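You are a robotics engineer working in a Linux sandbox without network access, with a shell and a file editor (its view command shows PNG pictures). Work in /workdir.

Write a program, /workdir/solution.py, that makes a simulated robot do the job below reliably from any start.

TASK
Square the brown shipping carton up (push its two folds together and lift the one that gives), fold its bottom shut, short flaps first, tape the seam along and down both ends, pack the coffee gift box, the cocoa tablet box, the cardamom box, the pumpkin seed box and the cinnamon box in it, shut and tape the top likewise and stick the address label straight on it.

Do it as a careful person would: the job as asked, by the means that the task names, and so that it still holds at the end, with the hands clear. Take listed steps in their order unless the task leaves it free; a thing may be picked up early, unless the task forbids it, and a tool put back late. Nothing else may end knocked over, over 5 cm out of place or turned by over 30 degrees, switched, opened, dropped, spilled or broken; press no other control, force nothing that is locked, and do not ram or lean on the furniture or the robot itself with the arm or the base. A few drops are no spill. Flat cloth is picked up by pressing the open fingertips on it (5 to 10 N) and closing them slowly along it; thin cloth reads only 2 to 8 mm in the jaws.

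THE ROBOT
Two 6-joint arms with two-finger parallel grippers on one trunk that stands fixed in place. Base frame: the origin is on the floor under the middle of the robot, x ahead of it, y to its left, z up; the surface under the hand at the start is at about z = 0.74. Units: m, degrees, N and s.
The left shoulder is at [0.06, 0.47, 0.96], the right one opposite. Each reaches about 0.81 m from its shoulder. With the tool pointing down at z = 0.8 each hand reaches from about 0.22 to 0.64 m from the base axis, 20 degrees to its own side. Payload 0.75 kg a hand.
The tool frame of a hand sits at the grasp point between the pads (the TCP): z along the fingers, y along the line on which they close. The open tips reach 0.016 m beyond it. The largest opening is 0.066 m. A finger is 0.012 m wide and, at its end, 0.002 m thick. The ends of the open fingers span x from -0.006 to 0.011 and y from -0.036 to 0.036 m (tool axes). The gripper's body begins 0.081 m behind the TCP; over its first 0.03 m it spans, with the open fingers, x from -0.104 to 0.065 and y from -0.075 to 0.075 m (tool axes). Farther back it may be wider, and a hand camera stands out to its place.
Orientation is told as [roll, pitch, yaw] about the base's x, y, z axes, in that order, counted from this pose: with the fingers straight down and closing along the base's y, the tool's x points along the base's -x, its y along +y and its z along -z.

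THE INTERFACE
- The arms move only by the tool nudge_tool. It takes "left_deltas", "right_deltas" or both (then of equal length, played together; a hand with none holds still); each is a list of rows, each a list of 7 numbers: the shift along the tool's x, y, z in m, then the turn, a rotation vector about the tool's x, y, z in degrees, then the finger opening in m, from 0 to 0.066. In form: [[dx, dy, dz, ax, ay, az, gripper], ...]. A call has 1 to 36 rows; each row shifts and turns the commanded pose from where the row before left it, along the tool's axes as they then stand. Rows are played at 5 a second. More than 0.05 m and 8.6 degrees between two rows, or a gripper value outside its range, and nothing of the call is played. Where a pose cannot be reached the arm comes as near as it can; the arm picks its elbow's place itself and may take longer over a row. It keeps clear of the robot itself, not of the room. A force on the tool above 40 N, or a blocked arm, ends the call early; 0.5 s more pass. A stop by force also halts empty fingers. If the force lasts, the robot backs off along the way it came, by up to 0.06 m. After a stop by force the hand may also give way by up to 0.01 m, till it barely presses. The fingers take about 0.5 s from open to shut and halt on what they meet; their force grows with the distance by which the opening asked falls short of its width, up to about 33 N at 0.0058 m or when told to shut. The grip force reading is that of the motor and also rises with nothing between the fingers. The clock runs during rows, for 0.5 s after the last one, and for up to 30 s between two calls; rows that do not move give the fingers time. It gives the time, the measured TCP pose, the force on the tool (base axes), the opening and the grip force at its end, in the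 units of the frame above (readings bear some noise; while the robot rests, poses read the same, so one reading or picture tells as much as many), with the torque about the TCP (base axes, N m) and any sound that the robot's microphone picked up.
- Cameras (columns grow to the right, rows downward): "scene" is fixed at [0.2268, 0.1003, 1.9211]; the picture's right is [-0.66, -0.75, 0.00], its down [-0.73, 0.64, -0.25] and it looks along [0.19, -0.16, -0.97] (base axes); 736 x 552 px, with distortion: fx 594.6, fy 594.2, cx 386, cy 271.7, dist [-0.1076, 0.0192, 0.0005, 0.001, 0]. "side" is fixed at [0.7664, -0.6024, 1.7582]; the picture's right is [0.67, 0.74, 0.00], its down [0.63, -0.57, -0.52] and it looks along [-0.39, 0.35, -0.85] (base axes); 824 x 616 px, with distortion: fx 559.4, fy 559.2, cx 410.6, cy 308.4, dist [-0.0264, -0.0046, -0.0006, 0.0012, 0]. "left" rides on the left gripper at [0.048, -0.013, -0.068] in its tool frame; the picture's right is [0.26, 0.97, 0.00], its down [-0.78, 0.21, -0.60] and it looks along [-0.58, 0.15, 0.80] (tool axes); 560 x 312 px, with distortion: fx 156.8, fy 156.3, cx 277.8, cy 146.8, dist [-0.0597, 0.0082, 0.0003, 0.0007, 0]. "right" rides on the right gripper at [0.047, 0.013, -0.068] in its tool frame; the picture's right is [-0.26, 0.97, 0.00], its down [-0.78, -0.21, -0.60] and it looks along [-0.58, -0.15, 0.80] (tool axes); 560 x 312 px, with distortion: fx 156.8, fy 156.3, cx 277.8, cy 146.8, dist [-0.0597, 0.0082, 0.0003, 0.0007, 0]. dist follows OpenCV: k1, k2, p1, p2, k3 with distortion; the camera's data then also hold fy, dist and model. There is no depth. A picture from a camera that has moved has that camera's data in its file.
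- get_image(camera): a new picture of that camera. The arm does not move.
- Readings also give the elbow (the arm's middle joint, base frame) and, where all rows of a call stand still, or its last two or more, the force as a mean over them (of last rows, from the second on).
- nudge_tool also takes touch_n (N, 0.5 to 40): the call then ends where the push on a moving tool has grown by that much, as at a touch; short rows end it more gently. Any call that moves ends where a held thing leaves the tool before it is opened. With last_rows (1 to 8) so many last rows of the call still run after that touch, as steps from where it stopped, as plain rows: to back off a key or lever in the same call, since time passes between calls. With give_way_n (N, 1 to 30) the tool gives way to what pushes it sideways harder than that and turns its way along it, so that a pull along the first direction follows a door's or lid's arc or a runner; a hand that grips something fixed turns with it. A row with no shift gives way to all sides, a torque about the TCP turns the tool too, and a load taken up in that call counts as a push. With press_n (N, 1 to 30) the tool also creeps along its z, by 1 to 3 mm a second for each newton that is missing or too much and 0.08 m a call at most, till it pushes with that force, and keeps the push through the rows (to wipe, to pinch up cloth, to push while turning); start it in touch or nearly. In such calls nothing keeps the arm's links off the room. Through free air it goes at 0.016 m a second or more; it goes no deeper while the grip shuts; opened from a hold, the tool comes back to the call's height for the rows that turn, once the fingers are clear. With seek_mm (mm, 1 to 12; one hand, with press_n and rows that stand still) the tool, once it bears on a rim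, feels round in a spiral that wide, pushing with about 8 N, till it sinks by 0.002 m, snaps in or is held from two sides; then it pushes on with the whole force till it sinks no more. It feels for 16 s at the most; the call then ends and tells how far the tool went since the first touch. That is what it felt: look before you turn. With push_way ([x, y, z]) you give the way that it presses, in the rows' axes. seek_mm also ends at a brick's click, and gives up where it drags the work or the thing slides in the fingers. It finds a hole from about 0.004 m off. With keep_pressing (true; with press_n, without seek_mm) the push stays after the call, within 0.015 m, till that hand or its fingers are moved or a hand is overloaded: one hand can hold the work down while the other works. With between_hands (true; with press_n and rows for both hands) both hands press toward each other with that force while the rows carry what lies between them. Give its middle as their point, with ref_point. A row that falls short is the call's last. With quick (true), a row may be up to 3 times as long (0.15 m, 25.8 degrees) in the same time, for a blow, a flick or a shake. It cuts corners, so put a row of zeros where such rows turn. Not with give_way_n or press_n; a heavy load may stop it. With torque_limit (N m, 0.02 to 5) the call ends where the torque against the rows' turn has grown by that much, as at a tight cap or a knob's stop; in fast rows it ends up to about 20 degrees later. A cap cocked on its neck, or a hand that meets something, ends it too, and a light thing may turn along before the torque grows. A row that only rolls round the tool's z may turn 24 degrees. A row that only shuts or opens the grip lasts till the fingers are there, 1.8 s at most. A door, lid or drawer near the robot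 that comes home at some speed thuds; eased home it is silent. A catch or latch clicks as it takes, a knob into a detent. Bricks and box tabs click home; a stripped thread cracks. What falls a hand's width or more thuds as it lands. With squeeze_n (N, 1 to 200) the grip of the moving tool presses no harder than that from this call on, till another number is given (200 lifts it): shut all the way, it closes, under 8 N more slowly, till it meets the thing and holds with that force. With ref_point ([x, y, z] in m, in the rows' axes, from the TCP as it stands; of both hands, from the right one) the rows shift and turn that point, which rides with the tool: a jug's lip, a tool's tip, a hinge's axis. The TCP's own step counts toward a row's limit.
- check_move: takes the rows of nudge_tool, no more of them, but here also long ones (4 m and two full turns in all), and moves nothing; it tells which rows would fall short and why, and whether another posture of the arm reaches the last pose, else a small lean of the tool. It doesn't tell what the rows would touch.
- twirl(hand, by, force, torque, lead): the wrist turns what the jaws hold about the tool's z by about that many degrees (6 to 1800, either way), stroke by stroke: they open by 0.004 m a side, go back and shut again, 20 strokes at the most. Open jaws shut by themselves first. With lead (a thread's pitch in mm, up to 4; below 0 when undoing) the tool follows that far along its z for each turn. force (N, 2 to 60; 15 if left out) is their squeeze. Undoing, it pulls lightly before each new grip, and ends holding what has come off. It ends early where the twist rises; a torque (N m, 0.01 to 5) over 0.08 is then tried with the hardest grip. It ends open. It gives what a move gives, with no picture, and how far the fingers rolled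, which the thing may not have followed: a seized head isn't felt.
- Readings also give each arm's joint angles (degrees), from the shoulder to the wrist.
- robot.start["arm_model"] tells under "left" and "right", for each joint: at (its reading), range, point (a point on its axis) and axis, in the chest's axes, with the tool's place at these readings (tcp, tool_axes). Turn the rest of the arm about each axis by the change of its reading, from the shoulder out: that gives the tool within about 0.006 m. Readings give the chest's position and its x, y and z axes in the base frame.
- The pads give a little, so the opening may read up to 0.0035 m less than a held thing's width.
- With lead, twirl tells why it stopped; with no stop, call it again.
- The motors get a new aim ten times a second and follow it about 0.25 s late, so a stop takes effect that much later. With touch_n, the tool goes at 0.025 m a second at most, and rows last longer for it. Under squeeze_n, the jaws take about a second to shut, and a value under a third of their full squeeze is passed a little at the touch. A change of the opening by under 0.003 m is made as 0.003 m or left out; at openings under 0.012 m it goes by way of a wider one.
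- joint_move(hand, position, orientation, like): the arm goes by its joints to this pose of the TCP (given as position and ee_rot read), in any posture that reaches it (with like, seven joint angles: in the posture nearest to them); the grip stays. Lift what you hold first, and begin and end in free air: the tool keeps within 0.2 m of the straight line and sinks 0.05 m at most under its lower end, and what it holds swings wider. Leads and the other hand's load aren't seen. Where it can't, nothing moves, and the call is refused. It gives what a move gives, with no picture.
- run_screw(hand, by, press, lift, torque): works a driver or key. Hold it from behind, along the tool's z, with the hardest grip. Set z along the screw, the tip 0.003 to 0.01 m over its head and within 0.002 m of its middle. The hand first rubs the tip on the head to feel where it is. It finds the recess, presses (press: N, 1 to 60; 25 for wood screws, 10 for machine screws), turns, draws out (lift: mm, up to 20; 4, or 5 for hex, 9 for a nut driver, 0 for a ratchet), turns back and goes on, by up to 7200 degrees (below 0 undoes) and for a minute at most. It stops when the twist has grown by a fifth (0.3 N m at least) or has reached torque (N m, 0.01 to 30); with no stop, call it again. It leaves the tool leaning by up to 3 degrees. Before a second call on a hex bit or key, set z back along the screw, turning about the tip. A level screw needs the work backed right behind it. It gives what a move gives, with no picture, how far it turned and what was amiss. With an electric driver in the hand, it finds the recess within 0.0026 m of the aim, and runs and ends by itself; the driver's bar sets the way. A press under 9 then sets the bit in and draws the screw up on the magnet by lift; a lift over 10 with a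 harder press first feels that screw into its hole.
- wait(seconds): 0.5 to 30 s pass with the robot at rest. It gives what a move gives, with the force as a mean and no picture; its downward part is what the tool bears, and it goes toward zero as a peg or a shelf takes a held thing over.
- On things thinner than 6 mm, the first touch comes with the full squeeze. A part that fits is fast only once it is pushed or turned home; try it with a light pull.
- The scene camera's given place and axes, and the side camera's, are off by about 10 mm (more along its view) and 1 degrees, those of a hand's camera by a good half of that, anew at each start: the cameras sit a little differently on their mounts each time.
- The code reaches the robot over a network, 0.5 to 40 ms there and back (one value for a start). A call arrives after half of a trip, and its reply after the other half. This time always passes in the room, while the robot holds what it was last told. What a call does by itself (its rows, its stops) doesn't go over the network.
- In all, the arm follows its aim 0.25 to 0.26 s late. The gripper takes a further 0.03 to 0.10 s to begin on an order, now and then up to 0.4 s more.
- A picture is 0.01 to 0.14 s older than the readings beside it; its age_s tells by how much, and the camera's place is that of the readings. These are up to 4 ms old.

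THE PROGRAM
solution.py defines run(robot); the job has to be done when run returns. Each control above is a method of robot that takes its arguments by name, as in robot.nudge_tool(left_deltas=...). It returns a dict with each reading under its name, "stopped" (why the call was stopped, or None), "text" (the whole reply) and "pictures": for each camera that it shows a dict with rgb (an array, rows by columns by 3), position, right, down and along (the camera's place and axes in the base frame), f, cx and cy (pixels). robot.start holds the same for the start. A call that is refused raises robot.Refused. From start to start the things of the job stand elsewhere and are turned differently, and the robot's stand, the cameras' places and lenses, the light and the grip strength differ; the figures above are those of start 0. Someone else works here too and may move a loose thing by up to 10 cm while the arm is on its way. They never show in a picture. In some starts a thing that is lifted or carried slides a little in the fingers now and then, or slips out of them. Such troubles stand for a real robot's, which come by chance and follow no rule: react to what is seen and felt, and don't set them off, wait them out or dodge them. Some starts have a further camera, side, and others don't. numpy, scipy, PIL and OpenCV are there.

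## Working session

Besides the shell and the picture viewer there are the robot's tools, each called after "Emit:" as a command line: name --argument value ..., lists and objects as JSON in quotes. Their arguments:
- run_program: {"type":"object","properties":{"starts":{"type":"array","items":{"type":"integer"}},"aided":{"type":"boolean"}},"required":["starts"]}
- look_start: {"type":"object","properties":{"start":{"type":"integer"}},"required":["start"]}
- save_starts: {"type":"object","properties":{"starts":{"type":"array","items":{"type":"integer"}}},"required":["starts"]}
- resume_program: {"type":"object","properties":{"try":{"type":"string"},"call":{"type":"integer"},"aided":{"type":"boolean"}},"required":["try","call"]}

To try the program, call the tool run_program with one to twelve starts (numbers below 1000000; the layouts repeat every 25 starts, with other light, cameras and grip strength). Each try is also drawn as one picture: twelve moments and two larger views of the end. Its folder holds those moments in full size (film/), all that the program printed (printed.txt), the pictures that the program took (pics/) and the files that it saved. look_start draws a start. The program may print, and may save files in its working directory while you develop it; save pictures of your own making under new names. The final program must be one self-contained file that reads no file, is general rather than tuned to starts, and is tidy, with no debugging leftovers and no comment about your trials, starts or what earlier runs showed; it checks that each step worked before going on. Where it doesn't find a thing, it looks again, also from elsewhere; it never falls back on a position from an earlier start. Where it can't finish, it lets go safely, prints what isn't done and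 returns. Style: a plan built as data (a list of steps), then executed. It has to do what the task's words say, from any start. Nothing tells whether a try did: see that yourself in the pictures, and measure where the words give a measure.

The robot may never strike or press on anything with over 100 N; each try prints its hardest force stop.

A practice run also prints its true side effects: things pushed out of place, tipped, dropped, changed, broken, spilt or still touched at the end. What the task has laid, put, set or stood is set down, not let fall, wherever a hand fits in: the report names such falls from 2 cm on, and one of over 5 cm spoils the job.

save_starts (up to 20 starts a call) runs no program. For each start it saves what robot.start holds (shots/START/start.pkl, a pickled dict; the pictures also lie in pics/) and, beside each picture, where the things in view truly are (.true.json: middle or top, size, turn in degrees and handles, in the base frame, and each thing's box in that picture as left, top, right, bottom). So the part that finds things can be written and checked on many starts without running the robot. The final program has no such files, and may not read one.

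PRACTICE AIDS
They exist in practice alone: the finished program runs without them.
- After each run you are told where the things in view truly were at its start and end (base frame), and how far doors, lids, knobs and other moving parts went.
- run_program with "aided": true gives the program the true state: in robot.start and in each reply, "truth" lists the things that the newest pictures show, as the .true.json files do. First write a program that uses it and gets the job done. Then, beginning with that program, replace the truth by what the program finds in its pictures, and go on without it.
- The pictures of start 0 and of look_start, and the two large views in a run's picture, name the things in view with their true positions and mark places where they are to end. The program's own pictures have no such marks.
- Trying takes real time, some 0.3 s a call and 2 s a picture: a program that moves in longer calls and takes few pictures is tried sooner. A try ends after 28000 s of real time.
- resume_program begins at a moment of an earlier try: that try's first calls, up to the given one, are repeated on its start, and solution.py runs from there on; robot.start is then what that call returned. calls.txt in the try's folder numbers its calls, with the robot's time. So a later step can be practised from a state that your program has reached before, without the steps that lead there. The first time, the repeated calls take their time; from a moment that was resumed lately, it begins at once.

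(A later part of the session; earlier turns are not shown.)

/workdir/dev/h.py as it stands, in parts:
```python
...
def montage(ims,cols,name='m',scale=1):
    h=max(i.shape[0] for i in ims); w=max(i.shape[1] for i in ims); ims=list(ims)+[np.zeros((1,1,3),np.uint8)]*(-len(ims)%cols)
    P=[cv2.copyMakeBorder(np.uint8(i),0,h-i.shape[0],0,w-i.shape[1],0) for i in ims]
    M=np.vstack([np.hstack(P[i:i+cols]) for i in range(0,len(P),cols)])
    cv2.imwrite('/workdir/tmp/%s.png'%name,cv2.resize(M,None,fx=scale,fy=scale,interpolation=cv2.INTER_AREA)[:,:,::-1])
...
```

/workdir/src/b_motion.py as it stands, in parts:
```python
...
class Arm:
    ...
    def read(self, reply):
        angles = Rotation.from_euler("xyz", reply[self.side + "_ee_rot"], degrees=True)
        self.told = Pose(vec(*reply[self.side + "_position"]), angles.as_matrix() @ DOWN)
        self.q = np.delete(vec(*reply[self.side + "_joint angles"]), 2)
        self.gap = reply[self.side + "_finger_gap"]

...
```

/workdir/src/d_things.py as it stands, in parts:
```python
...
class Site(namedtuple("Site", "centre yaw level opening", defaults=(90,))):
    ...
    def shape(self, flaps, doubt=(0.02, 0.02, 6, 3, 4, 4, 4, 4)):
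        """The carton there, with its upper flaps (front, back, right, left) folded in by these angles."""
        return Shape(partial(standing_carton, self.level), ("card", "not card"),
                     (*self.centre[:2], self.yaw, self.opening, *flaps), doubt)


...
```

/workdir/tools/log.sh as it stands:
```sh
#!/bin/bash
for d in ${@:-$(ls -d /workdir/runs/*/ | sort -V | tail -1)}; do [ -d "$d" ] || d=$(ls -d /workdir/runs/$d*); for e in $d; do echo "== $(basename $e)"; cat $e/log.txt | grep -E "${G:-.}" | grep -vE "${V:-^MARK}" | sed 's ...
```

```bash
cd /workdir; V=xx W=200 tools/log.sh; python - <<'EOF'
exec(open('/workdir/dev/h.py').read())
F=sorted(glob.glob('/workdir/runs/081*/im*.png')); I=[cv2.imread(f)[:,:,::-1] for f in F]
I=[i if i.shape[1]<=560 else cv2.resize(i[186:342,260:540],None,fx=2,fy=2,interpolation=cv2.INTER_CUBIC) for i in I]
montage(I,2)
EOF
```

```text
== 081_start4
MARK 427 ends
 seen 428 [392 -32] [159 87 90 90 90 90] err [-2 2] yaw 0.0 th -4.7 match 0.91
REACH 432
REACH 434
done 0s 435 STALE th=92 c [394 -34 792] yaw=-21.1 ft=90 lt=90 lag [0 0 3] [-151 54 26]
MARK 435 end
```

View /workdir/tmp/m.png

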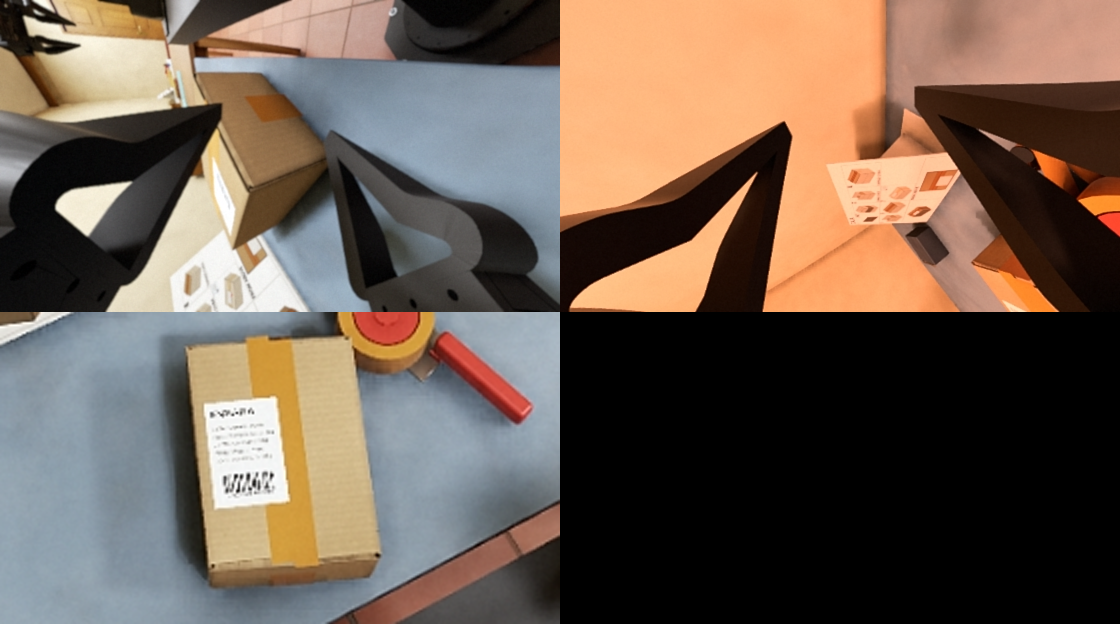

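```bash
cd /workdir; ls; wc -l src/*.py dev/*.py tools/*; ls runs | tail -5
```

```text
dev
pics
runs
shots
solution.py
src
start0
tmp
tools
   154 src/a_geometry.py
   308 src/b_motion.py
   281 src/c_sight.py
   127 src/d_things.py
   142 src/e_job.py
   110 src/f_square.py
   104 src/g_fold.py
   135 src/h_tape.py
   138 src/i_pack.py
    83 src/j_label.py
    30 src/z_plan.py
    51 dev/clash.py
   166 dev/core0.py
    85 dev/fold.py
    72 dev/geo.py
    61 dev/gunlab.py
    23 dev/gunx.py
   186 dev/h.py
    55 dev/lab.py
    20 dev/shots.py
    37 dev/sqx.py
    46 dev/truth.py
    10 tools/crop.py
    38 tools/dry.py
    69 tools/dry2.py
     5 tools/fit.py
    25 tools/fitk.py
    18 tools/fitk2.py
     9 tools/gt.py
    18 tools/handview.py
     6 tools/ims.py
     2 tools/last.sh
     2 tools/log.sh
    12 tools/mont.py
    12 tools/ortho.py
     4 tools/rep.py
  2644 total
077_start4
078_start4
079_start4
080_start4
081_start4
```

```bash
cd /workdir; cat src/a_geometry.py src/b_motion.py
```

```text
"""Assembles a flat shipping carton, packs five boxes in it, tapes it shut and labels it.

Lengths are in metres and angles in degrees, in the robot's base frame.
"""
import re
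from collections import namedtuple
from functools import partial

import cv2
import numpy as np
from scipy import ndimage
from scipy.optimize import least_squares
from scipy.spatial import cKDTree
from scipy.spatial.transform import Rotation

# --------------------------------------------------------------------------- geometry

X, Y, Z = np.eye(3)
DOWN = np.diag([-1.0, 1.0, -1.0])  # tool axes with the fingers straight down
TABLE = 0.74
TIP = 0.016  # the fingertips reach this far beyond the tool's centre point
OPEN = 0.066

Pose = namedtuple("Pose", "p R gap", defaults=(None, None))  # None keeps that part as it is


class Trouble(Exception):
    """A step did not work."""


def require(condition, complaint):
    if not condition:
        raise Trouble(complaint)


def vec(*values):
    return np.array(values, float)


def norm(v):
    return float(np.linalg.norm(v))


def unit(v):
    return np.asarray(v, float) / norm(v)


def sin(angle):
    return np.sin(np.radians(angle))


def cos(angle):
    return np.cos(np.radians(angle))


def tan(angle):
    return np.tan(np.radians(angle))


def wrap(angle, period=360):
    return (angle + period / 2) % period - period / 2


def heading(yaw):
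    return vec(cos(yaw), sin(yaw), 0)


def yaw_of(v):
    return float(np.degrees(np.arctan2(v[1], v[0])))


def flat(p):
    return vec(p[0], p[1], 0)


def rot_x(a):
    return np.array([[1, 0, 0], [0, cos(a), -sin(a)], [0, sin(a), cos(a)]])


def rot_y(a):
    return np.array([[cos(a), 0, sin(a)], [0, 1, 0], [-sin(a), 0, cos(a)]])


def rot_z(a):
    return np.array([[cos(a), -sin(a), 0], [sin(a), cos(a), 0], [0, 0, 1]])


def rotvec(R):
    return Rotation.from_matrix(R).as_rotvec(degrees=True)


def rotation(v):
    return cv2.Rodrigues(np.radians(np.asarray(v, float)))[0]


def aim(z, x=None, y=None):
    """Tool axes with the fingers along z and the tool's x (or y) as near as can be to x (or y)."""
    z = unit(z)
    if y is None:
        y = np.cross(z, x)
    y = unit(y - z * (z @ y))
    return np.column_stack([np.cross(y, z), y, z])


def pointing(yaw, pitch, flip=1):
    """Tool axes pointing toward yaw and pitch below level, the fingers side by side."""
    return aim(heading(yaw) * cos(pitch) - Z * sin(pitch), y=flip * heading(yaw + 90))


def tips_at(point, R, gap=None):
    return Pose(point - TIP * R[:, 2], R, gap)


def backed(pose, distance, gap=None):
    """The pose drawn back along its fingers."""
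    return Pose(pose.p - distance * pose.R[:, 2], pose.R, pose.gap if gap is None else gap)


def shifted(pose, offset, gap=None):
    return Pose(pose.p + offset, pose.R, pose.gap if gap is None else gap)


def between(a, b, share):
    return Pose(a.p + (b.p - a.p) * share, a.R @ rotation(rotvec(a.R.T @ b.R) * share), b.gap)


def ramp(value, low, high):
    return np.clip((value - low) / (high - low), 0, 1)


def grid(*ranges):
    return np.stack(np.meshgrid(*ranges, indexing="ij"), -1).reshape(-1, len(ranges))


def block(centre, axes, half):
    """A cuboid as four rows: its centre and its three half edges."""
    return np.vstack([centre, (axes * half).T])


def span(low, high):
    return block(np.add(low, high) / 2, np.eye(3), np.abs(np.subtract(high, low)) / 2)


def placed(blocks, origin, axes):
    blocks = np.asarray(blocks) @ axes.T
    blocks[:, 0] += origin
    return blocks


class Guess:
    """Numbers that pictures are to pin down, and how far off they may be beforehand."""

    def __init__(self, value, spread):
        self.value, self.prior, self.spread = vec(*value), vec(*value), vec(*spread)


# --------------------------------------------------------------------------- arms

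SIDES = ("left", "right")
JOINT_MIN = vec(-175, -104, 2, -175, -105, -175)
JOINT_MAX = vec(175, 70, 178, 175, 126, 175)
ELBOW = vec(0.06, 0, 0.3)  # from the shoulder, with the upper arm upright
FOREARM = 0.3
HAND = 0.1997  # from the wrist to the tool's centre point
REACH = 0.565  # the wrist is kept this near to the shoulder
FRICTION = vec(0.15, 0.8, 0.36, 0.12, 0.17, 0.2)  # how far each joint trails its command
SAG_WRIST = vec(0, 2.7, 0.8, 0, 0, 0)  # how far it sags for each metre of lever to the wrist
SAG_HAND = vec(0, 0.7, 1.0, 1.8, 1.5, 0)  # and from there to the fingers
ROWS_PER_CALL = 36
Posture = namedtuple("Posture", "q gap", defaults=(OPEN,))
PARKED = Posture((-55, -40, 120, 0, 90, 0))  # out of the scene camera's view of the table


def hand_blocks(gap):
    """Fingers, then the body of a hand, in the tool's axes."""
    fingers = [span((-wide, way * gap / 2, start), (wide, way * (gap / 2 + thick), end)) for way in (1, -1)
               for wide, thick, start, end in ((0.011, 0.008, 0, TIP), (0.019, 0.018, -0.025, 0), (0.029, 0.028, -0.08, -0.025))]
    return np.array(fingers + [span((-0.025, -0.075, -0.107), (0.025, 0.075, -0.081)),
                               span((-0.113, -0.023, -0.145), (-0.04, 0.023, -0.098)),
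                               span((0.03, -0.03, -0.1), (0.065, 0.03, -0.075)),
                               span((-0.045, -0.03, -0.235), (0.035, 0.03, -0.1))])


def link_block(start, end, across, half):
    return block((start + end) / 2, aim(end - start, y=across), (half, half, norm(end - start) / 2 + half))


class Arm:
    """One arm: its kinematics, its readings and what it has been told."""

    def __init__(self, side):
        self.side = side
        self.sign = 1 if side == "right" else -1
        self.shoulder = vec(0.06, -0.47 * self.sign, 0.96)
        self.offsets = Guess([0] * 6, [1.5, 1, 1.5, 2.5, 2.5, 2.5])  # of the joints from their readings
        self.seat = Guess([0] * 6, [0.007, 0.007, 0.004, 0.25, 0.25, 0.01])  # shift and tilt of the shoulder
        self.mount = Guess([0] * 6, [0.004, 0.004, 0.006, 0.6, 0.6, 0.6])  # shift and turn of the hand camera
        self.told = self.q = self.gap = None  # as read
        self.goal_q = self.goal_gap = None  # where it is meant to be
        self.sent = None  # the commanded pose that brings it there
        self.way = np.zeros(6)  # in which sense each joint moved last
        self.trim = np.zeros(6)  # what a load adds to the joints' sag
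        self.adrift = False  # whether the robot's command may differ from the one sent

    def read(self, reply):
        angles = Rotation.from_euler("xyz", reply[self.side + "_ee_rot"], degrees=True)
        self.told = Pose(vec(*reply[self.side + "_position"]), angles.as_matrix() @ DOWN)
        self.q = np.delete(vec(*reply[self.side + "_joint angles"]), 2)
        self.gap = reply[self.side + "_finger_gap"]

    @property
    def pose(self):
        return self.corrected(self.told, self.q)

    @property
    def goal(self):
        return self.pose_at(self.goal_q, self.goal_gap)

    @property
    def tips(self):
        return self.pose.p + TIP * self.pose.R[:, 2]

    @property
    def lag(self):
        """How far the tool stands off its goal, which is how hard it presses."""
        return self.pose.p - self.goal.p

    def ideal(self, q):
        """Elbow, wrist and tool points from the shoulder, the tool's axes and the joints' axes of a faultless arm."""
        s = self.sign
        turret = rot_z(s * q[0])
        forearm = turret @ rot_y(q[1] + q[2])
        twisted = forearm @ rot_z(s * q[3])
        R = twisted @ rot_y(q[4]) @ rot_z(s * q[5])
        elbow = turret @ rot_y(q[1]) @ ELBOW
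        wrist = elbow + FOREARM * forearm[:, 2]
        axes = np.array([s * Z, turret[:, 1], turret[:, 1], s * forearm[:, 2], twisted[:, 1], s * R[:, 2]])
        return np.array([elbow, wrist, wrist + HAND * R[:, 2]]), R, axes

    def links(self, q):
        """Elbow, wrist and tool points and the tool's axes when the joints read q."""
        points, R, _ = self.ideal(q + self.offsets.value)
        tilt = rotation(self.seat.value[3:])
        return points @ tilt.T + self.shoulder + self.seat.value[:3], tilt @ R

    def pose_at(self, q, gap=None):
        points, R = self.links(q)
        return Pose(points[2], R, gap)

    def corrected(self, told, q):
        (points, R, _), real = self.ideal(q), self.pose_at(q)
        return Pose(real.p + told.p - self.shoulder - points[2], real.R @ R.T @ told.R)

    def blocks(self, q, gap):
        """The hand's blocks, then forearm and upper arm."""
        (elbow, wrist, tool), R = self.links(q)
        across = heading(self.sign * q[0] + 90)
        return np.vstack([placed(hand_blocks(gap), tool, R),
                          [link_block(elbow, wrist, across, 0.033), link_block(self.shoulder, elbow, across, 0.04)]])

    def reach(self, pose):
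        return norm(pose.p - HAND * pose.R[:, 2] - self.shoulder - self.seat.value[:3])

    def eased(self, pose):
        """The pose, leaned about its fingertips as far toward the shoulder as it takes to reach it."""
        if self.reach(pose) <= REACH:
            return pose
        fingers, length = pose.R[:, 2], HAND + TIP
        tips = pose.p + TIP * fingers
        ray = tips - self.shoulder - self.seat.value[:3]
        most = np.arccos(min((ray @ ray + length ** 2 - REACH ** 2) / (2 * norm(ray) * length), 1))
        lean = np.degrees(np.arccos(fingers @ unit(ray)) - most)
        return tips_at(tips, rotation(lean * unit(np.cross(fingers, ray))) @ pose.R, pose.gap)

    def joints_for(self, pose, near=None):
        """Joint readings for the pose, with the wrist nearest to near or least twisted; None if it is too far away."""
        s, tilt = self.sign, rotation(self.seat.value[3:])
        w = (pose.p - HAND * pose.R[:, 2] - self.shoulder - self.seat.value[:3]) @ tilt
        upper, slant = norm(ELBOW), np.degrees(np.arctan2(ELBOW[0], ELBOW[2]))
        c = (w @ w - upper ** 2 - FOREARM ** 2) / (2 * upper * FOREARM)
        if abs(c) > 1:
            return None
        bend = np.degrees(np.arccos(c))
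        lean = np.degrees(np.arctan2(np.hypot(w[0], w[1]), w[2])
                          - np.arctan2(FOREARM * sin(bend), upper + FOREARM * c))
        M = (tilt @ rot_z(yaw_of(w)) @ rot_y(lean + bend)).T @ pose.R
        twist, roll = yaw_of(M[:, 2]), yaw_of((-M[2, 0], M[2, 1]))
        pitch = np.degrees(np.arccos(np.clip(M[2, 2], -1, 1)))
        arm = (s * yaw_of(w), lean - slant, bend + slant)
        both = (vec(*arm, s * twist, pitch, s * roll), vec(*arm, s * twist + 180, -pitch, s * roll + 180))
        return min((wrap(q - self.offsets.value) for q in both),
                   key=lambda q: abs(q[3]) + 10 * max(-35 - q[4], 0) if near is None else np.abs(wrap(q - near))[3:].sum())

    def ways_along(self, path):
        """With the wrist bent either way: how far the joints keep off their limits along the poses, and the first posture."""
        path = [self.eased(pose) for pose in path]
        q = self.joints_for(path[0])
        for angles in ([q], [self.joints_for(path[0], wrap(q + (0, 0, 0, 180, -2 * q[4], 180)))]):
            for pose in path[1:]:
                angles.append(angles[-1] + wrap(self.joints_for(pose, angles[-1]) - angles[-1]))
            yield np.minimum(angles - JOINT_MIN, JOINT_MAX - angles)[:, 3:].min(), Posture(tuple(angles[0]), path[0].gap)

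    def start_of(self, path):
        return max(self.ways_along(path))[1]

    def can_reach(self, pose, margin=4, reach=0.585):
        return self.reach(pose) < reach and within_limits(self.joints_for(pose), margin)

    def command_for(self, q, way):
        """The pose to command so that the soft joints come to rest at q."""
        (elbow, wrist, tool), _, axes = self.ideal(q)
        hubs = np.array([0 * Z, 0 * Z, elbow, wrist, wrist, wrist])
        lift = SAG_WRIST * np.cross(axes, wrist - hubs)[:, 2] + SAG_HAND * np.cross(axes, tool - wrist)[:, 2]
        points, R, _ = self.ideal(np.clip(q + lift + FRICTION * way + self.trim, JOINT_MIN + 0.5, JOINT_MAX - 0.5))
        return Pose(self.shoulder + points[2], R)

    def row_to(self, q, gap):
        """The next row of a nudge, which takes the arm on to the joint angles q."""
        self.way = np.clip(self.way + (q - self.goal_q) / 0.15, -1, 1)
        self.goal_q, self.goal_gap = q, gap
        new, old = self.command_for(q, self.way), self.sent
        shift, turn = old.R.T @ (new.p - old.p), rotvec(old.R.T @ new.R)
        shift *= min(1, 0.049 / max(norm(shift), 1e-9))
        turn *= min(1, 8.5 / max(norm(turn), 1e-9))
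        self.sent = Pose(old.p + old.R @ shift, old.R @ rotation(turn))
        return [*map(float, shift), *map(float, turn), float(np.clip(gap, 0, OPEN))]

    def rest_where_it_is(self, gap):
        """After a stop the robot's command is the pose at which it stands."""
        self.goal_q, self.goal_gap, self.sent, self.adrift = self.q, gap, self.told, True


def within_limits(q, margin=0):
    return q is not None and bool((q > JOINT_MIN + margin).all() and (q < JOINT_MAX - margin).all())


class Rig:
    """Moves both arms along paths of poses."""

    def __init__(self, robot):
        self.robot = robot
        self.arms = {side: Arm(side) for side in SIDES}
        self.left, self.right = self.arms.values()
        self.sounds = []
        for arm in self.arms.values():
            arm.read(robot.start)
            arm.rest_where_it_is(OPEN)

    def call(self, name, **arguments):
        reply = getattr(self.robot, name)(**arguments)
        if "left_position" in reply:
            for arm in self.arms.values():
                arm.read(reply)
        for heard in re.findall(r"heard: (.*)", reply["text"]):
            self.sounds += re.findall(r"\w+", heard)
        return reply

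    def anchor(self, side):
        """Tell an arm in free air its pose outright, as rows only ever add to the pose commanded before."""
        arm = self.arms[side]
        if arm.adrift:
            pose = arm.command_for(arm.goal_q, arm.way)
            angles = Rotation.from_matrix(pose.R @ DOWN).as_euler("xyz", degrees=True)
            try:
                self.call("joint_move", hand=side, position=pose.p.tolist(), orientation=angles.tolist(),
                          like=np.insert(arm.goal_q, 2, 0).tolist())
                arm.sent, arm.adrift = pose, False
            except self.robot.Refused:
                pass

    def plan(self, paths, step, turn, by_joints):
        """Joint angles and finger openings, row by row, for paths that both arms follow together."""
        rows = {side: [] for side in paths}
        here = {side: (self.arms[side].goal, self.arms[side].goal_q) for side in paths}
        for index in range(max(map(len, paths.values()))):
            legs, count = {}, 1
            for side, path in paths.items():
                arm, (start, q0) = self.arms[side], here[side]
                end = path[min(index, len(path) - 1)]
                if isinstance(end, Posture):
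                    end, q1 = arm.pose_at(vec(*end.q), end.gap), vec(*end.q)
                else:
                    end = arm.eased(Pose(*(old if new is None else new for old, new in zip(start, end))))
                    q1 = arm.joints_for(end)
                if by_joints and not within_limits(q1):
                    raise Trouble(f"the {side} arm cannot reach {end.p.round(2)}")
                samples = [arm.pose_at(q) for q in np.linspace(q0, q1, 13)] if by_joints else [start, end]
                pace = max(max(norm(b.p - a.p) / step, norm(rotvec(a.R.T @ b.R)) / turn)
                           for a, b in zip(samples, samples[1:]))
                count = max(count, int(np.ceil(max(pace * (len(samples) - 1), by_joints and np.abs(q1 - q0).max() / 12))))
                legs[side] = start, end, q0, q1
            for side, (start, end, q0, q1) in legs.items():
                q = q0
                for share in np.arange(1, count + 1) / count:
                    q = q0 + (q1 - q0) * share if by_joints else self.arms[side].joints_for(between(start, end, share), q)
                    if not within_limits(q) or rows[side] and np.abs(q - rows[side][-1][0]).max() > 90:
                        raise Trouble(f"the {side} arm cannot follow the way to {end.p.round(2)}")
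                    rows[side].append((q, end.gap))
                here[side] = end, q
        return rows

    def play(self, rows):
        """Play planned rows; returns why the robot stopped, or None."""
        while len(next(iter(rows.values()))):
            deltas = {side + "_deltas": [self.arms[side].row_to(*row) for row in part[:ROWS_PER_CALL]]
                      for side, part in rows.items()}
            stopped, done = self.call("nudge_tool", **deltas)["stopped"], ROWS_PER_CALL
            if stopped:
                at = re.search(r"row (\d+)", stopped)
                done = min(int(at.group(1)) if at else done, len(next(iter(deltas.values()))))
                for side, part in rows.items():
                    self.arms[side].rest_where_it_is(part[max(done - 1, 0)][1])
                if "left the tool" not in stopped:
                    return stopped
                rows = {side: part[:done] + part[max(done - 1, 0):] for side, part in rows.items()}
            rows = {side: part[done:] for side, part in rows.items()}
        return None

    def move(self, left=None, right=None, step=0.025, turn=6, rest=1, by_joints=False):
        """Move to a pose or through a list of poses, by at most step and turn a row, and rest some rows."""
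        paths = {side: path if isinstance(path, list) else [path]
                 for side, path in zip(SIDES, (left, right)) if path is not None}
        rows = self.plan(paths, step, turn, by_joints)
        return self.play({side: part + part[-1:] * rest for side, part in rows.items()})

    def swing(self, left=None, right=None):
        """Move through free air by the joints."""
        stopped = self.move(left, right, step=0.04, turn=8, rest=2, by_joints=True)
        require(not stopped, f"an arm was stopped on its way: {stopped}")
        for side, path in zip(SIDES, (left, right)):
            if path is not None:
                self.anchor(side)

    def move_one(self, arm, path, **pace):
        return self.move(**{arm.side: path}, **pace)

    def swing_one(self, arm, path):
        self.swing(**{arm.side: path})

    def follow(self, pairs, **pace):
        """Move both hands through a list of pairs of poses."""
        return self.move(*map(list, zip(*pairs)), **pace)

    def back_off(self, distance, gap=None):
        self.move(*(backed(arm.goal, distance, gap) for arm in self.arms.values()))

    def grip(self, rest=4, **gaps):
        self.move(**{side: Pose(None, None, gap) for side, gap in gaps.items()}, rest=rest)

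    def settle(self, *sides, tries=2):
        """In free air, take out what the arms stand off their goals."""
        for _ in range(tries):
            rows = {}
            for side in sides or SIDES:
                arm = self.arms[side]
                error = arm.goal_q - arm.q
                if norm(arm.lag) > 0.0015 or np.abs(error[3:]).max() > 0.7:
                    arm.trim = np.clip(arm.trim + error, -4, 4)
                    arm.way = np.where(np.abs(error) > 0.12, np.sign(error), arm.way)
                    rows[side] = [(arm.goal_q, arm.goal_gap)] * 2
            if rows:
                self.play(rows)
```

```bash
cd /workdir; cat src/c_sight.py src/d_things.py
```

```text
# --------------------------------------------------------------------------- pictures

WORK_AREA = grid(np.arange(0.3, 0.72, 0.01), np.arange(-0.65, 0.65, 0.01), [TABLE])


def covers(blocks, eye, rays):
    """Whether each ray from the eye meets any of the blocks."""
    hit = np.zeros(len(rays), bool)
    for centre, inverse in zip(blocks[:, 0], np.linalg.inv(blocks[:, 1:])):
        start, way = ((eye - centre) @ inverse)[:, None], inverse.T @ rays.T + 1e-12
        one, other = (-1 - start) / way, (1 - start) / way
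        hit |= np.maximum(np.minimum(one, other).max(0), 0) < np.maximum(one, other).min(0)
    return hit


class View:
    """One picture, its camera, and its colours told relative to the blue of the table."""

    def __init__(self, picture, arm, guesses):
        self.rgb = picture["rgb"].astype(np.float32)
        self.focal = vec(picture["f"], picture.get("fy", picture["f"]))
        self.centre = vec(picture["cx"], picture["cy"])
        self.dist = vec(*picture.get("dist", [0] * 5))
        self.given = Pose(vec(*picture["position"]), np.array([picture["right"], picture["down"], picture["along"]]).T)
        self.arm, self.guesses = arm, guesses
        if arm:
            self.told, self.q, self.gap = arm.told, arm.q, arm.gap
            self.given = Pose((self.given.p - arm.told.p) @ arm.told.R, arm.told.R.T @ self.given.R)
        self.state = self.tool = self.eye = self.axes = self.colours = None
        self.shades = {}
        self.place()

    def place(self):
        """Put the camera where the guesses have it: the first moves it on its mount, the last with its hand."""
        state = np.concatenate([guess.value for guess in self.guesses])
        if not np.array_equal(state, self.state):
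            self.state, self.eye, self.axes = state, self.given.p + state[:3], rotation(state[3:6]) @ self.given.R
            if self.arm:
                p, R, _ = self.arm.corrected(self.told, self.q)
                self.tool = Pose(p + state[-6:-3], rotation(state[-3:]) @ R)
                self.eye, self.axes = self.tool.p + self.tool.R @ self.eye, self.tool.R @ self.axes

    def project(self, points):
        local = (points - self.eye) @ self.axes
        x, y = np.clip(local[..., :2] / np.maximum(local[..., 2:], 1e-3), -3.5, 3.5).T
        k1, k2, p1, p2, k3 = self.dist
        r = x * x + y * y
        radial = 1 + r * (k1 + r * (k2 + r * k3))
        return np.array([x * radial + 2 * p1 * x * y + p2 * (r + 2 * x * x),
                         y * radial + p1 * (r + 2 * y * y) + 2 * p2 * x * y]).T * self.focal + self.centre

    def rays(self, pixels):
        ideal = ((np.asarray(pixels, float) - self.centre) / self.focal).reshape(-1, 1, 2)
        plain = cv2.undistortPointsIter(ideal, np.eye(3), self.dist, None, None, (cv2.TERM_CRITERIA_COUNT, 20, 0))
        return np.insert(plain[:, 0], 2, 1, axis=1) @ self.axes.T

    def sample(self, image, pixels):
        """The image's values at pixels, given as an array of rows of points."""
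        return np.concatenate([cv2.remap(image, np.float32(pixels[at:at + 30000]), None, cv2.INTER_LINEAR)
                               for at in range(0, len(pixels), 30000)])

    def hide(self, blocks):
        """Note which pixels the blocks stand before."""
        height, width = self.rgb.shape[:2]
        pixels = grid(np.arange(2, height, 4), np.arange(2, width, 4))[:, ::-1]
        covered = covers(blocks, self.eye, self.rays(pixels)).reshape(len(range(2, height, 4)), -1)
        clear = cv2.resize(np.float32(~covered), (width, height))
        clear[[0, -1]] = clear[:, [0, -1]] = 0
        self.shades["clear"] = cv2.erode(np.float32(clear > 0.5), np.ones((7, 7)))

    def shows(self, points):
        ahead = (points - self.eye) @ self.axes[:, 2] > 0.02
        return ahead & (self.sample(self.shades["clear"], self.project(points)[:, None])[:, 0] > 0.5)

    def balance(self, table=None):
        """Tell each pixel's log red and log blue over green and its light relative to the table's; returns these."""
        logs = np.log(cv2.GaussianBlur(self.rgb, (0, 0), 0.7) + 8)
        colours = np.dstack([logs[..., 0] - logs[..., 1], logs[..., 2] - logs[..., 1], logs.mean(2)])
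        shown = WORK_AREA[self.shows(WORK_AREA)]
        if len(shown) > 100:
            seen = self.sample(colours, self.project(shown)[:, None])[:, 0]
            seen = seen[seen[:, 2] > np.percentile(seen[:, 2], 90) - 0.8]
            blueness = seen[:, 1] - seen[:, 0]
            if table is None:
                table = np.median(seen[blueness > np.percentile(blueness, 85) - 0.15], axis=0)
            alike = seen[np.linalg.norm(seen[:, :2] - table[:2], axis=1) < 0.12]
            if len(alike) > 30:
                table = vec(*table[:2], np.median(alike[:, 2]))
        self.colours = np.float32(colours - table)
        return table

    def shade(self, name):
        """How much each pixel is of the named colour, from 0 to 1."""
        if name not in self.shades:
            self.shades[name] = 1 - self.shade(name[4:]) if name.startswith("not ") \
                else np.float32(COLOURS[name](*self.colours.transpose(2, 0, 1)))
        return self.shades[name]


COLOURS = {
    "table": lambda red, blue, light: (ramp(np.abs(red - blue + 0.04 + 0.05 * light), 0.2, 0.13) * ramp(np.abs(red + blue), 0.17, 0.09)
                                       * ramp(light, -1.4, -1.1)),
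    "card": lambda red, blue, light: (ramp(red - blue, 0.3, 0.45) * ramp(red - blue, 1.6, 1.35) * ramp(red, -0.05, 0.05)
                                      * ramp(blue + 0.6 * red, 0.05, -0.05) * ramp(light, -1.5, -1.2)),
    "red": lambda red, blue, light: ramp(red + 0.6 * blue, 0.35, 0.55),
    "tape": lambda red, blue, light: ramp(red - blue, 0.85, 1.15),
    "dark": lambda red, blue, light: ramp(light, -0.55, -0.85),
    "white": lambda red, blue, light: ramp(light, -0.25, 0.05) * ramp(red - blue, 0.06, 0.12) * ramp(red - blue, 0.62, 0.5),
}


class Shape(Guess):
    """A thing made of blocks, which follow from some numbers; the first three are x, y and yaw."""

    def __init__(self, build, colours, value, spread):
        super().__init__(value, spread)
        self.build, self.colours, self.built = build, colours, (None, None)

    @property
    def blocks(self):
        if self.built[0] != tuple(self.value):
            self.built = tuple(self.value), self.build(*self.value)
        return self.built[1]

    @property
    def centre(self):
        return flat(self.value)

    @property
    def yaw(self):
        return self.value[2]

    def outline(self, view, spacing=0.008):
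        """A function that gives points along its outline in the view; their tangents, and the way outward."""
        blocks, index, local, along = self.blocks, [], [], []
        for number, lengths in enumerate(np.linalg.norm(blocks[:, 1:], axis=2)):
            for axis, count in enumerate((2 * lengths / spacing).astype(int)):
                for corner in ((1, 1), (1, -1), (-1, 1), (-1, -1)):
                    local += [(1, *corner[:axis], (2 * k + 1) / count - 1, *corner[axis:]) for k in range(count)]
                index += [number] * 4 * count
                along += [axis + 1] * 4 * count
        index, local = np.array(index), np.array(local)
        points, tangents = np.einsum("nk,nkd->nd", local, blocks[index]), blocks[index, along]
        rays = points - view.eye
        aside = np.cross(rays, tangents)
        aside /= np.linalg.norm(aside, axis=1)[:, None]
        hair = aside * np.linalg.norm(rays, axis=1)[:, None] * 0.4 / view.focal[0]
        this, that = covers(blocks, view.eye, rays + hair), covers(blocks, view.eye, rays - hair)
        keep = (this != that) & view.shows(points)
        index, local = index[keep], local[keep]
        return (lambda: np.einsum("nk,nkd->nd", local, self.blocks[index]), tangents[keep],
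                np.where(this[:, None], -aside, aside)[keep])


class Fingers:
    """The outline of the open fingers in their own hand's camera, the nearer finger first."""
    colours = ("dark", "not dark")
    CORNERS = np.array([[(0.0143, 0.0415, -0.009), (0.0084, 0.0325, TIP), (-0.0028, 0.033, TIP), (-0.017, 0.0368, -0.024)],
                        [(0.0155, -0.0352, -0.009), (0.008, -0.0325, TIP), (-0.0024, -0.033, TIP), (-0.0016, -0.0267, -0.024)]])

    def outline(self, view):
        corners, steps = self.CORNERS * (1, view.arm.sign, 1), np.r_[0:0.9:12j, 1.25:1.75:4j, 2.08:2.99:14j]
        tangents = np.diff(corners, axis=1)[:, steps.astype(int)]
        points = corners[:, steps.astype(int)] + tangents * (steps % 1)[:, None]
        outward = points - corners.mean(1, keepdims=True)
        return (lambda: view.tool.p + points.reshape(-1, 3) @ view.tool.R.T,
                tangents.reshape(-1, 3) @ view.tool.R.T, outward.reshape(-1, 3) @ view.tool.R.T)


class Sighting:
    """The places where a view shows the edges of a shape, looked for within reach pixels of its outline."""

    def __init__(self, view, shape, reach):
        view.place()
        self.view, self.shape = view, shape
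        self.points, tangents, outward = shape.outline(view)
        self.found = np.zeros(len(tangents), bool)
        self.normals = self.places = np.zeros((0, 2))
        if len(tangents):
            pixels, ahead, beside = (view.project(self.points() + 0.002 * way) for way in (0, tangents, outward))
            normals = (ahead - pixels)[:, ::-1] * (1, -1)
            normals *= (np.sign((normals * (beside - pixels)).sum(1)) / (np.linalg.norm(normals, axis=1) + 1e-12))[:, None]
            self.look_along(pixels, normals, reach)

    def look_along(self, pixels, normals, reach):
        view, offsets = self.view, np.arange(-reach - 5, reach + 5.1, 0.5)
        lines = pixels[:, None] + offsets[:, None] * normals[:, None]
        inside, outside = (ndimage.uniform_filter1d(view.sample(view.shade(name), lines), 5, axis=1)
                           for name in self.shape.colours)
        merit = inside[:, 5:-15] * outside[:, 16:-4] * (1 - 0.5 * outside[:, 5:-15])
        best = np.argmax(merit * (1 - 0.25 * np.abs(offsets[10:-10]) / reach)
                         + 0.1 * (outside[:, 12:-8] - outside[:, 8:-12]), axis=1)
        places = pixels + offsets[best + 10, None] * normals
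        for _ in range(2):
            profile = view.sample(view.rgb, places[:, None] + np.arange(-3, 3.1, 0.5)[:, None] * normals[:, None])
            profile -= profile[:, -2:].mean(1, keepdims=True)
            contrast = profile[:, :2].mean(1)
            share = np.einsum("nkc,nc->nk", profile, contrast) / ((contrast ** 2).sum(1)[:, None] + 1)
            places += (0.5 * np.clip(share, 0, 1).sum(1, keepdims=True) - 3.25) * normals
        self.found = (merit[np.arange(len(best)), best] > 0.45) & (np.linalg.norm(contrast, axis=1) > 12)
        self.normals, self.places = normals[self.found], places[self.found]

    def misses(self):
        """By how many pixels the outline lies outside the edges found for it."""
        self.view.place()
        return ((self.view.project(self.points()[self.found]) - self.places) * self.normals).sum(1)


def fit(pairs, guesses, reaches):
    """Adjust the guesses till, for each pair of view and shape, the outline lies on the edges; returns the sightings."""
    columns = [(guess, k) for guess in guesses for k in np.flatnonzero(guess.spread)]
    spread = vec(*(guess.spread[k] for guess, k in columns))
    for reach in reaches:
        sightings = [Sighting(view, shape, reach) for view, shape in pairs]
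        for scale in (reach / 3, reach / 6):
            misses = [sighting.misses() for sighting in sightings]
            slopes = [np.zeros((len(part), len(columns))) for part in misses]
            for column, (guess, k) in enumerate(columns):
                guess.value[k] += 0.01 * guess.spread[k]
                for sighting, part, slope in zip(sightings, misses, slopes):
                    if len(part) and (guess is sighting.shape or guess in sighting.view.guesses):
                        slope[:, column] = (sighting.misses() - part) / 0.01
                guess.value[k] -= 0.01 * guess.spread[k]
            misses, slopes = np.concatenate(misses), np.vstack(slopes)
            drift, step = vec(*(guess.value[k] - guess.prior[k] for guess, k in columns)) / spread, 0 * spread
            for _ in range(5):
                weighted = slopes.T / (1 + ((misses + slopes @ step) / max(scale, 0.5)) ** 2) / max(reach / 4, 1) ** 2
                step = -np.linalg.solve(weighted @ slopes + np.eye(len(columns)), weighted @ misses + drift)
            for (guess, k), change in zip(columns, step * spread):
                guess.value[k] += change
    return sightings


def match(sightings):
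    """The share of the outline in sight that lies on edges."""
    return sum((np.abs(s.misses()) < 1.2).sum() for s in sightings) / (sum(len(s.found) for s in sightings) + 4)


def laid(points, places):
    """For each place (x, y, yaw) the points turned and shifted to it."""
    spots = (points[:, 0] + 1j * points[:, 1]) * np.exp(1j * np.radians(places[:, 2:])) + places[:, :1] + 1j * places[:, 1:2]
    return np.dstack([spots.real, spots.imag, np.broadcast_to(points[:, 2], spots.shape)])


def evidence(view, name, points):
    """How much the view has the colour at rows of points, on average for each row; hidden points count as a third."""
    clear = view.shades["clear"]
    return view.sample(view.shade(name) * clear + (1 - clear) / 3 - 1 / 3, view.project(points)).mean(1) + 1 / 3


def likelihoods(view, shape, places, grain):
    """For each place, how well the colours on both sides of the shape's outline suit its standing there."""
    shown, view.shades["clear"] = view.shades["clear"], np.ones_like(view.shades["clear"])
    points, _, outward = shape.outline(view)
    view.shades["clear"] = shown
    every = max(len(outward) // 40, 1)
    return sum(evidence(view, name, laid(((points() + way * grain * outward - shape.centre) @ rot_z(shape.yaw))[::every], places))
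               for name, way in zip(shape.colours, (-1, 1))) / 2


class Eyes:
    """Takes pictures and keeps what is known of the cameras."""

    def __init__(self, rig):
        self.rig = rig
        self.scene = Guess([0] * 6, [0.008, 0.008, 0.012, 0.7, 0.7, 0.7])
        self.tables = {}  # the table's colour in each camera

    def look(self, camera="scene"):
        return self.view(camera, self.rig.call("get_image", camera=camera)["pictures"][camera])

    def view(self, camera, picture):
        own = self.rig.arms.get(camera)
        slack = Guess([0] * 6, [0.0007] * 3 + [0.12] * 3)
        view = View(picture, own, [own.mount, own.offsets, own.seat, slack] if own else [self.scene])
        view.hide(np.vstack([arm.blocks(arm.q, arm.gap)[np.r_[:6, 11] if arm is own else slice(None)]
                             for arm in self.rig.arms.values()]))
        self.tables[camera] = view.balance(self.tables.get(camera))
        return view


# --------------------------------------------------------------------------- the things of the job

LENGTH, WIDTH, FLAP, SHEET = 0.24, 0.17, 0.085, 0.0035  # the carton
LONG_HINGE, SHORT_HINGE = 0.051, 0.047  # from the middle of its walls
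ON_FLAPS = TABLE + LONG_HINGE + FLAP  # the level of that middle, as the carton stands
ON_END = TABLE + (LENGTH + SHEET) / 2
ON_BOTTOM = TABLE + LONG_HINGE + SHEET / 2
Box = namedtuple("Box", "size colour")  # the colour is the mean of its top
BOXES = {"coffee gift box": Box((0.1, 0.054, 0.04), (-0.1, -0.33, -0.08)),
         "cardamom box": Box((0.07, 0.046, 0.03), (-0.18, -0.16, 0.07)),
         "pumpkin seed box": Box((0.075, 0.048, 0.032), (0.12, -0.47, 0.28)),
         "cinnamon box": Box((0.09, 0.04, 0.028), (0.42, -0.42, 0.11)),
         "cocoa tablet box": Box((0.095, 0.052, 0.036), (0.37, -0.3, -0.17))}
LOOSE = (0.03, 0.03, 10)  # how far a thing may be off the place where it is looked for


def carton_blocks(opening, bottom_flaps=(0,) * 4, top_flaps=(0,) * 4):
    """Walls and flaps about the front wall's middle: x toward the top, y along that wall and z toward the back wall."""
    side = vec(0, -cos(opening), sin(opening))
    walls = ((0 * Y, Y, LENGTH, LONG_HINGE), (WIDTH * side, -Y, LENGTH, LONG_HINGE),
             ((WIDTH * side - LENGTH * Y) / 2, -side, WIDTH, SHORT_HINGE),
             ((WIDTH * side + LENGTH * Y) / 2, side, WIDTH, SHORT_HINGE))
    blocks = []
    for (middle, along, length, hinge), *angles in zip(walls, bottom_flaps, top_flaps):
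        inward = vec(0, -along[2], along[1])
        blocks.append([middle, hinge * X, length / 2 * along, SHEET / 2 * inward])
        for way, angle in zip((-X, X), angles):
            out, face = way * cos(angle) + inward * sin(angle), inward * cos(angle) - way * sin(angle)
            blocks.append([middle + hinge * way + FLAP / 2 * out, FLAP / 2 * out, (length / 2 - 0.002) * along,
                           SHEET / 2 * face])
    return np.array(blocks)


def lying_carton(x, y, yaw, opening):
    return placed(carton_blocks(opening), vec(x, y, TABLE + SHEET / 2), rot_z(yaw))


def standing_carton(level, x, y, yaw, opening, *upper_flaps):
    """The carton with the middle of its walls at that level."""
    along, across = heading(yaw), heading(yaw - 90)
    front = vec(x, y, level) - WIDTH / 2 * heading(yaw + opening - 180)
    axes = np.column_stack([-along, -Z, across] if level == ON_END else [-Z, along, across])
    return placed(carton_blocks(opening, upper_flaps, (90 if level == ON_BOTTOM else 0,) * 4), front, axes)


class Site(namedtuple("Site", "centre yaw level opening", defaults=(90,))):
    """Where the carton stands; 'along' runs with its seam and 'across' toward its back wall."""
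    along = property(lambda self: heading(self.yaw))
    across = property(lambda self: heading(self.yaw + self.opening - 180))

    def at(self, along, across, up):
        return self.centre + along * self.along + across * self.across + (self.level + up) * Z

    def shape(self, flaps, doubt=(0.02, 0.02, 6, 3, 4, 4, 4, 4)):
        """The carton there, with its upper flaps (front, back, right, left) folded in by these angles."""
        return Shape(partial(standing_carton, self.level), ("card", "not card"),
                     (*self.centre[:2], self.yaw, self.opening, *flaps), doubt)


def clearance(blocks, obstacles, shifts=np.zeros((1, 3))):
    """For each shift of the blocks, how far they keep from the obstacles that stand as high; negative if they overlap."""
    ways = np.array([heading(yaw) for yaw in range(0, 360, 10)] + [-Z]).T
    own, other = (way * part[:, 0] @ ways + np.abs(part[:, 1:] @ ways).sum(1) for way, part in ((1, blocks), (-1, obstacles)))
    return -(own[:, None] + other + (shifts @ ways)[:, None, None]).min(3).max((1, 2))


def disc_blocks(centre, radius, half_height):
    return [block(centre, rot_z(turn), (radius * cos(11.25), radius * sin(11.25), half_height))
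            for turn in np.arange(0, 180, 22.5)]


# The tape gun about the middle of its handle: x toward the roller, z along the roll's axis.
GUN_REDS = np.array([span((-0.062, -0.01, -0.0135), (0.062, 0.01, 0.0135)), *disc_blocks(vec(0.1245, 0.024, 0.023), 0.0385, 0.001)])
GUN_TAPE = np.array([span((0.17, -0.044, -0.024), (0.246, -0.012, 0.024)), *disc_blocks(vec(0.1245, 0.024, 0), 0.054, 0.024)])
GUN_BULK = np.array([GUN_REDS[0], span((0.07, -0.028, -0.029), (0.178, 0.076, 0.029)), span((0.178, -0.04, -0.029), (0.242, 0.01, 0.029))])
GUN_LEVEL = TABLE + 0.029


def lying_gun(x, y, yaw, blocks=GUN_REDS):
    return placed(blocks, vec(x, y, GUN_LEVEL), rot_z(yaw))


def lying_box(size, x, y, yaw):
    return block(vec(x, y, TABLE + size[2] / 2), rot_z(yaw), vec(*size) / 2)[None]


def lying_label(x, y, yaw):
    return block(vec(x, y, 0.815), rot_z(yaw), (0.057, 0.038, 0.0002))[None]


def standing_feeder(x, y, yaw):
    return placed([span((-0.085, -0.06, 0), (0.033, 0.06, 0.075))], vec(x, y, TABLE), rot_z(yaw))


def put(shape, place):
    shape.value[:len(place)] = shape.prior[:len(place)] = place


def search(view, shape, spots, yaws, grain, colour=None):
    """Put the shape at that one of the spots and yaws which suits the view best, and fit it there."""
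    if len(spots):
        places = np.c_[np.repeat(spots[:, :2], len(yaws), axis=0), np.tile(yaws, len(spots))]
        scores = likelihoods(view, shape, places, grain)
        if colour:
            top = shape.blocks[0]
            face = grid(*[np.linspace(-0.85, 0.85, 9)] * 2) @ top[1:3] @ rot_z(shape.yaw) + (top[0, 2] + top[3, 2]) * Z
            mean = view.sample(view.colours, view.project(laid(face, places))).mean(1)
            scores -= 0.02 * np.minimum((((mean - colour) / (0.07, 0.07, 0.2)) ** 2).sum(1), 40)
        put(shape, places[np.argmax(scores)])
    return match(fit([(view, shape)], [shape], (8, 4, 3)))


def spots_of(view, colour, z, taken, near_edge, step=0.008):
    """Points at the height z over the table, round which the view has the colour and none of the blocks taken."""
    spots = grid(np.arange(near_edge + 0.01, 0.78, step), np.arange(-0.7, 0.7, step), [z])
    spots = spots[evidence(view, colour, spots[:, None] + grid([-0.007, 0, 0.007], [-0.007, 0, 0.007], [0])) > 0.7]
    spots = spots[evidence(view, "table", spots[:, None] + [0.1 * heading(yaw) for yaw in range(0, 360, 20)]) > 0.25]
    return spots[~covers(np.vstack(taken), view.eye, spots - view.eye)]


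def table_edge(view):
    """The x at which the table begins."""
    xs = np.arange(0.4, 0.18, -0.002)
    blue = view.sample(view.shade("table"), view.project(grid(xs, np.arange(-0.55, 0.55, 0.02), [TABLE]).reshape(len(xs), -1, 3)))
    return xs[np.argmax(np.append(blue.mean(1)[:-1] < 0.15, True))]
```

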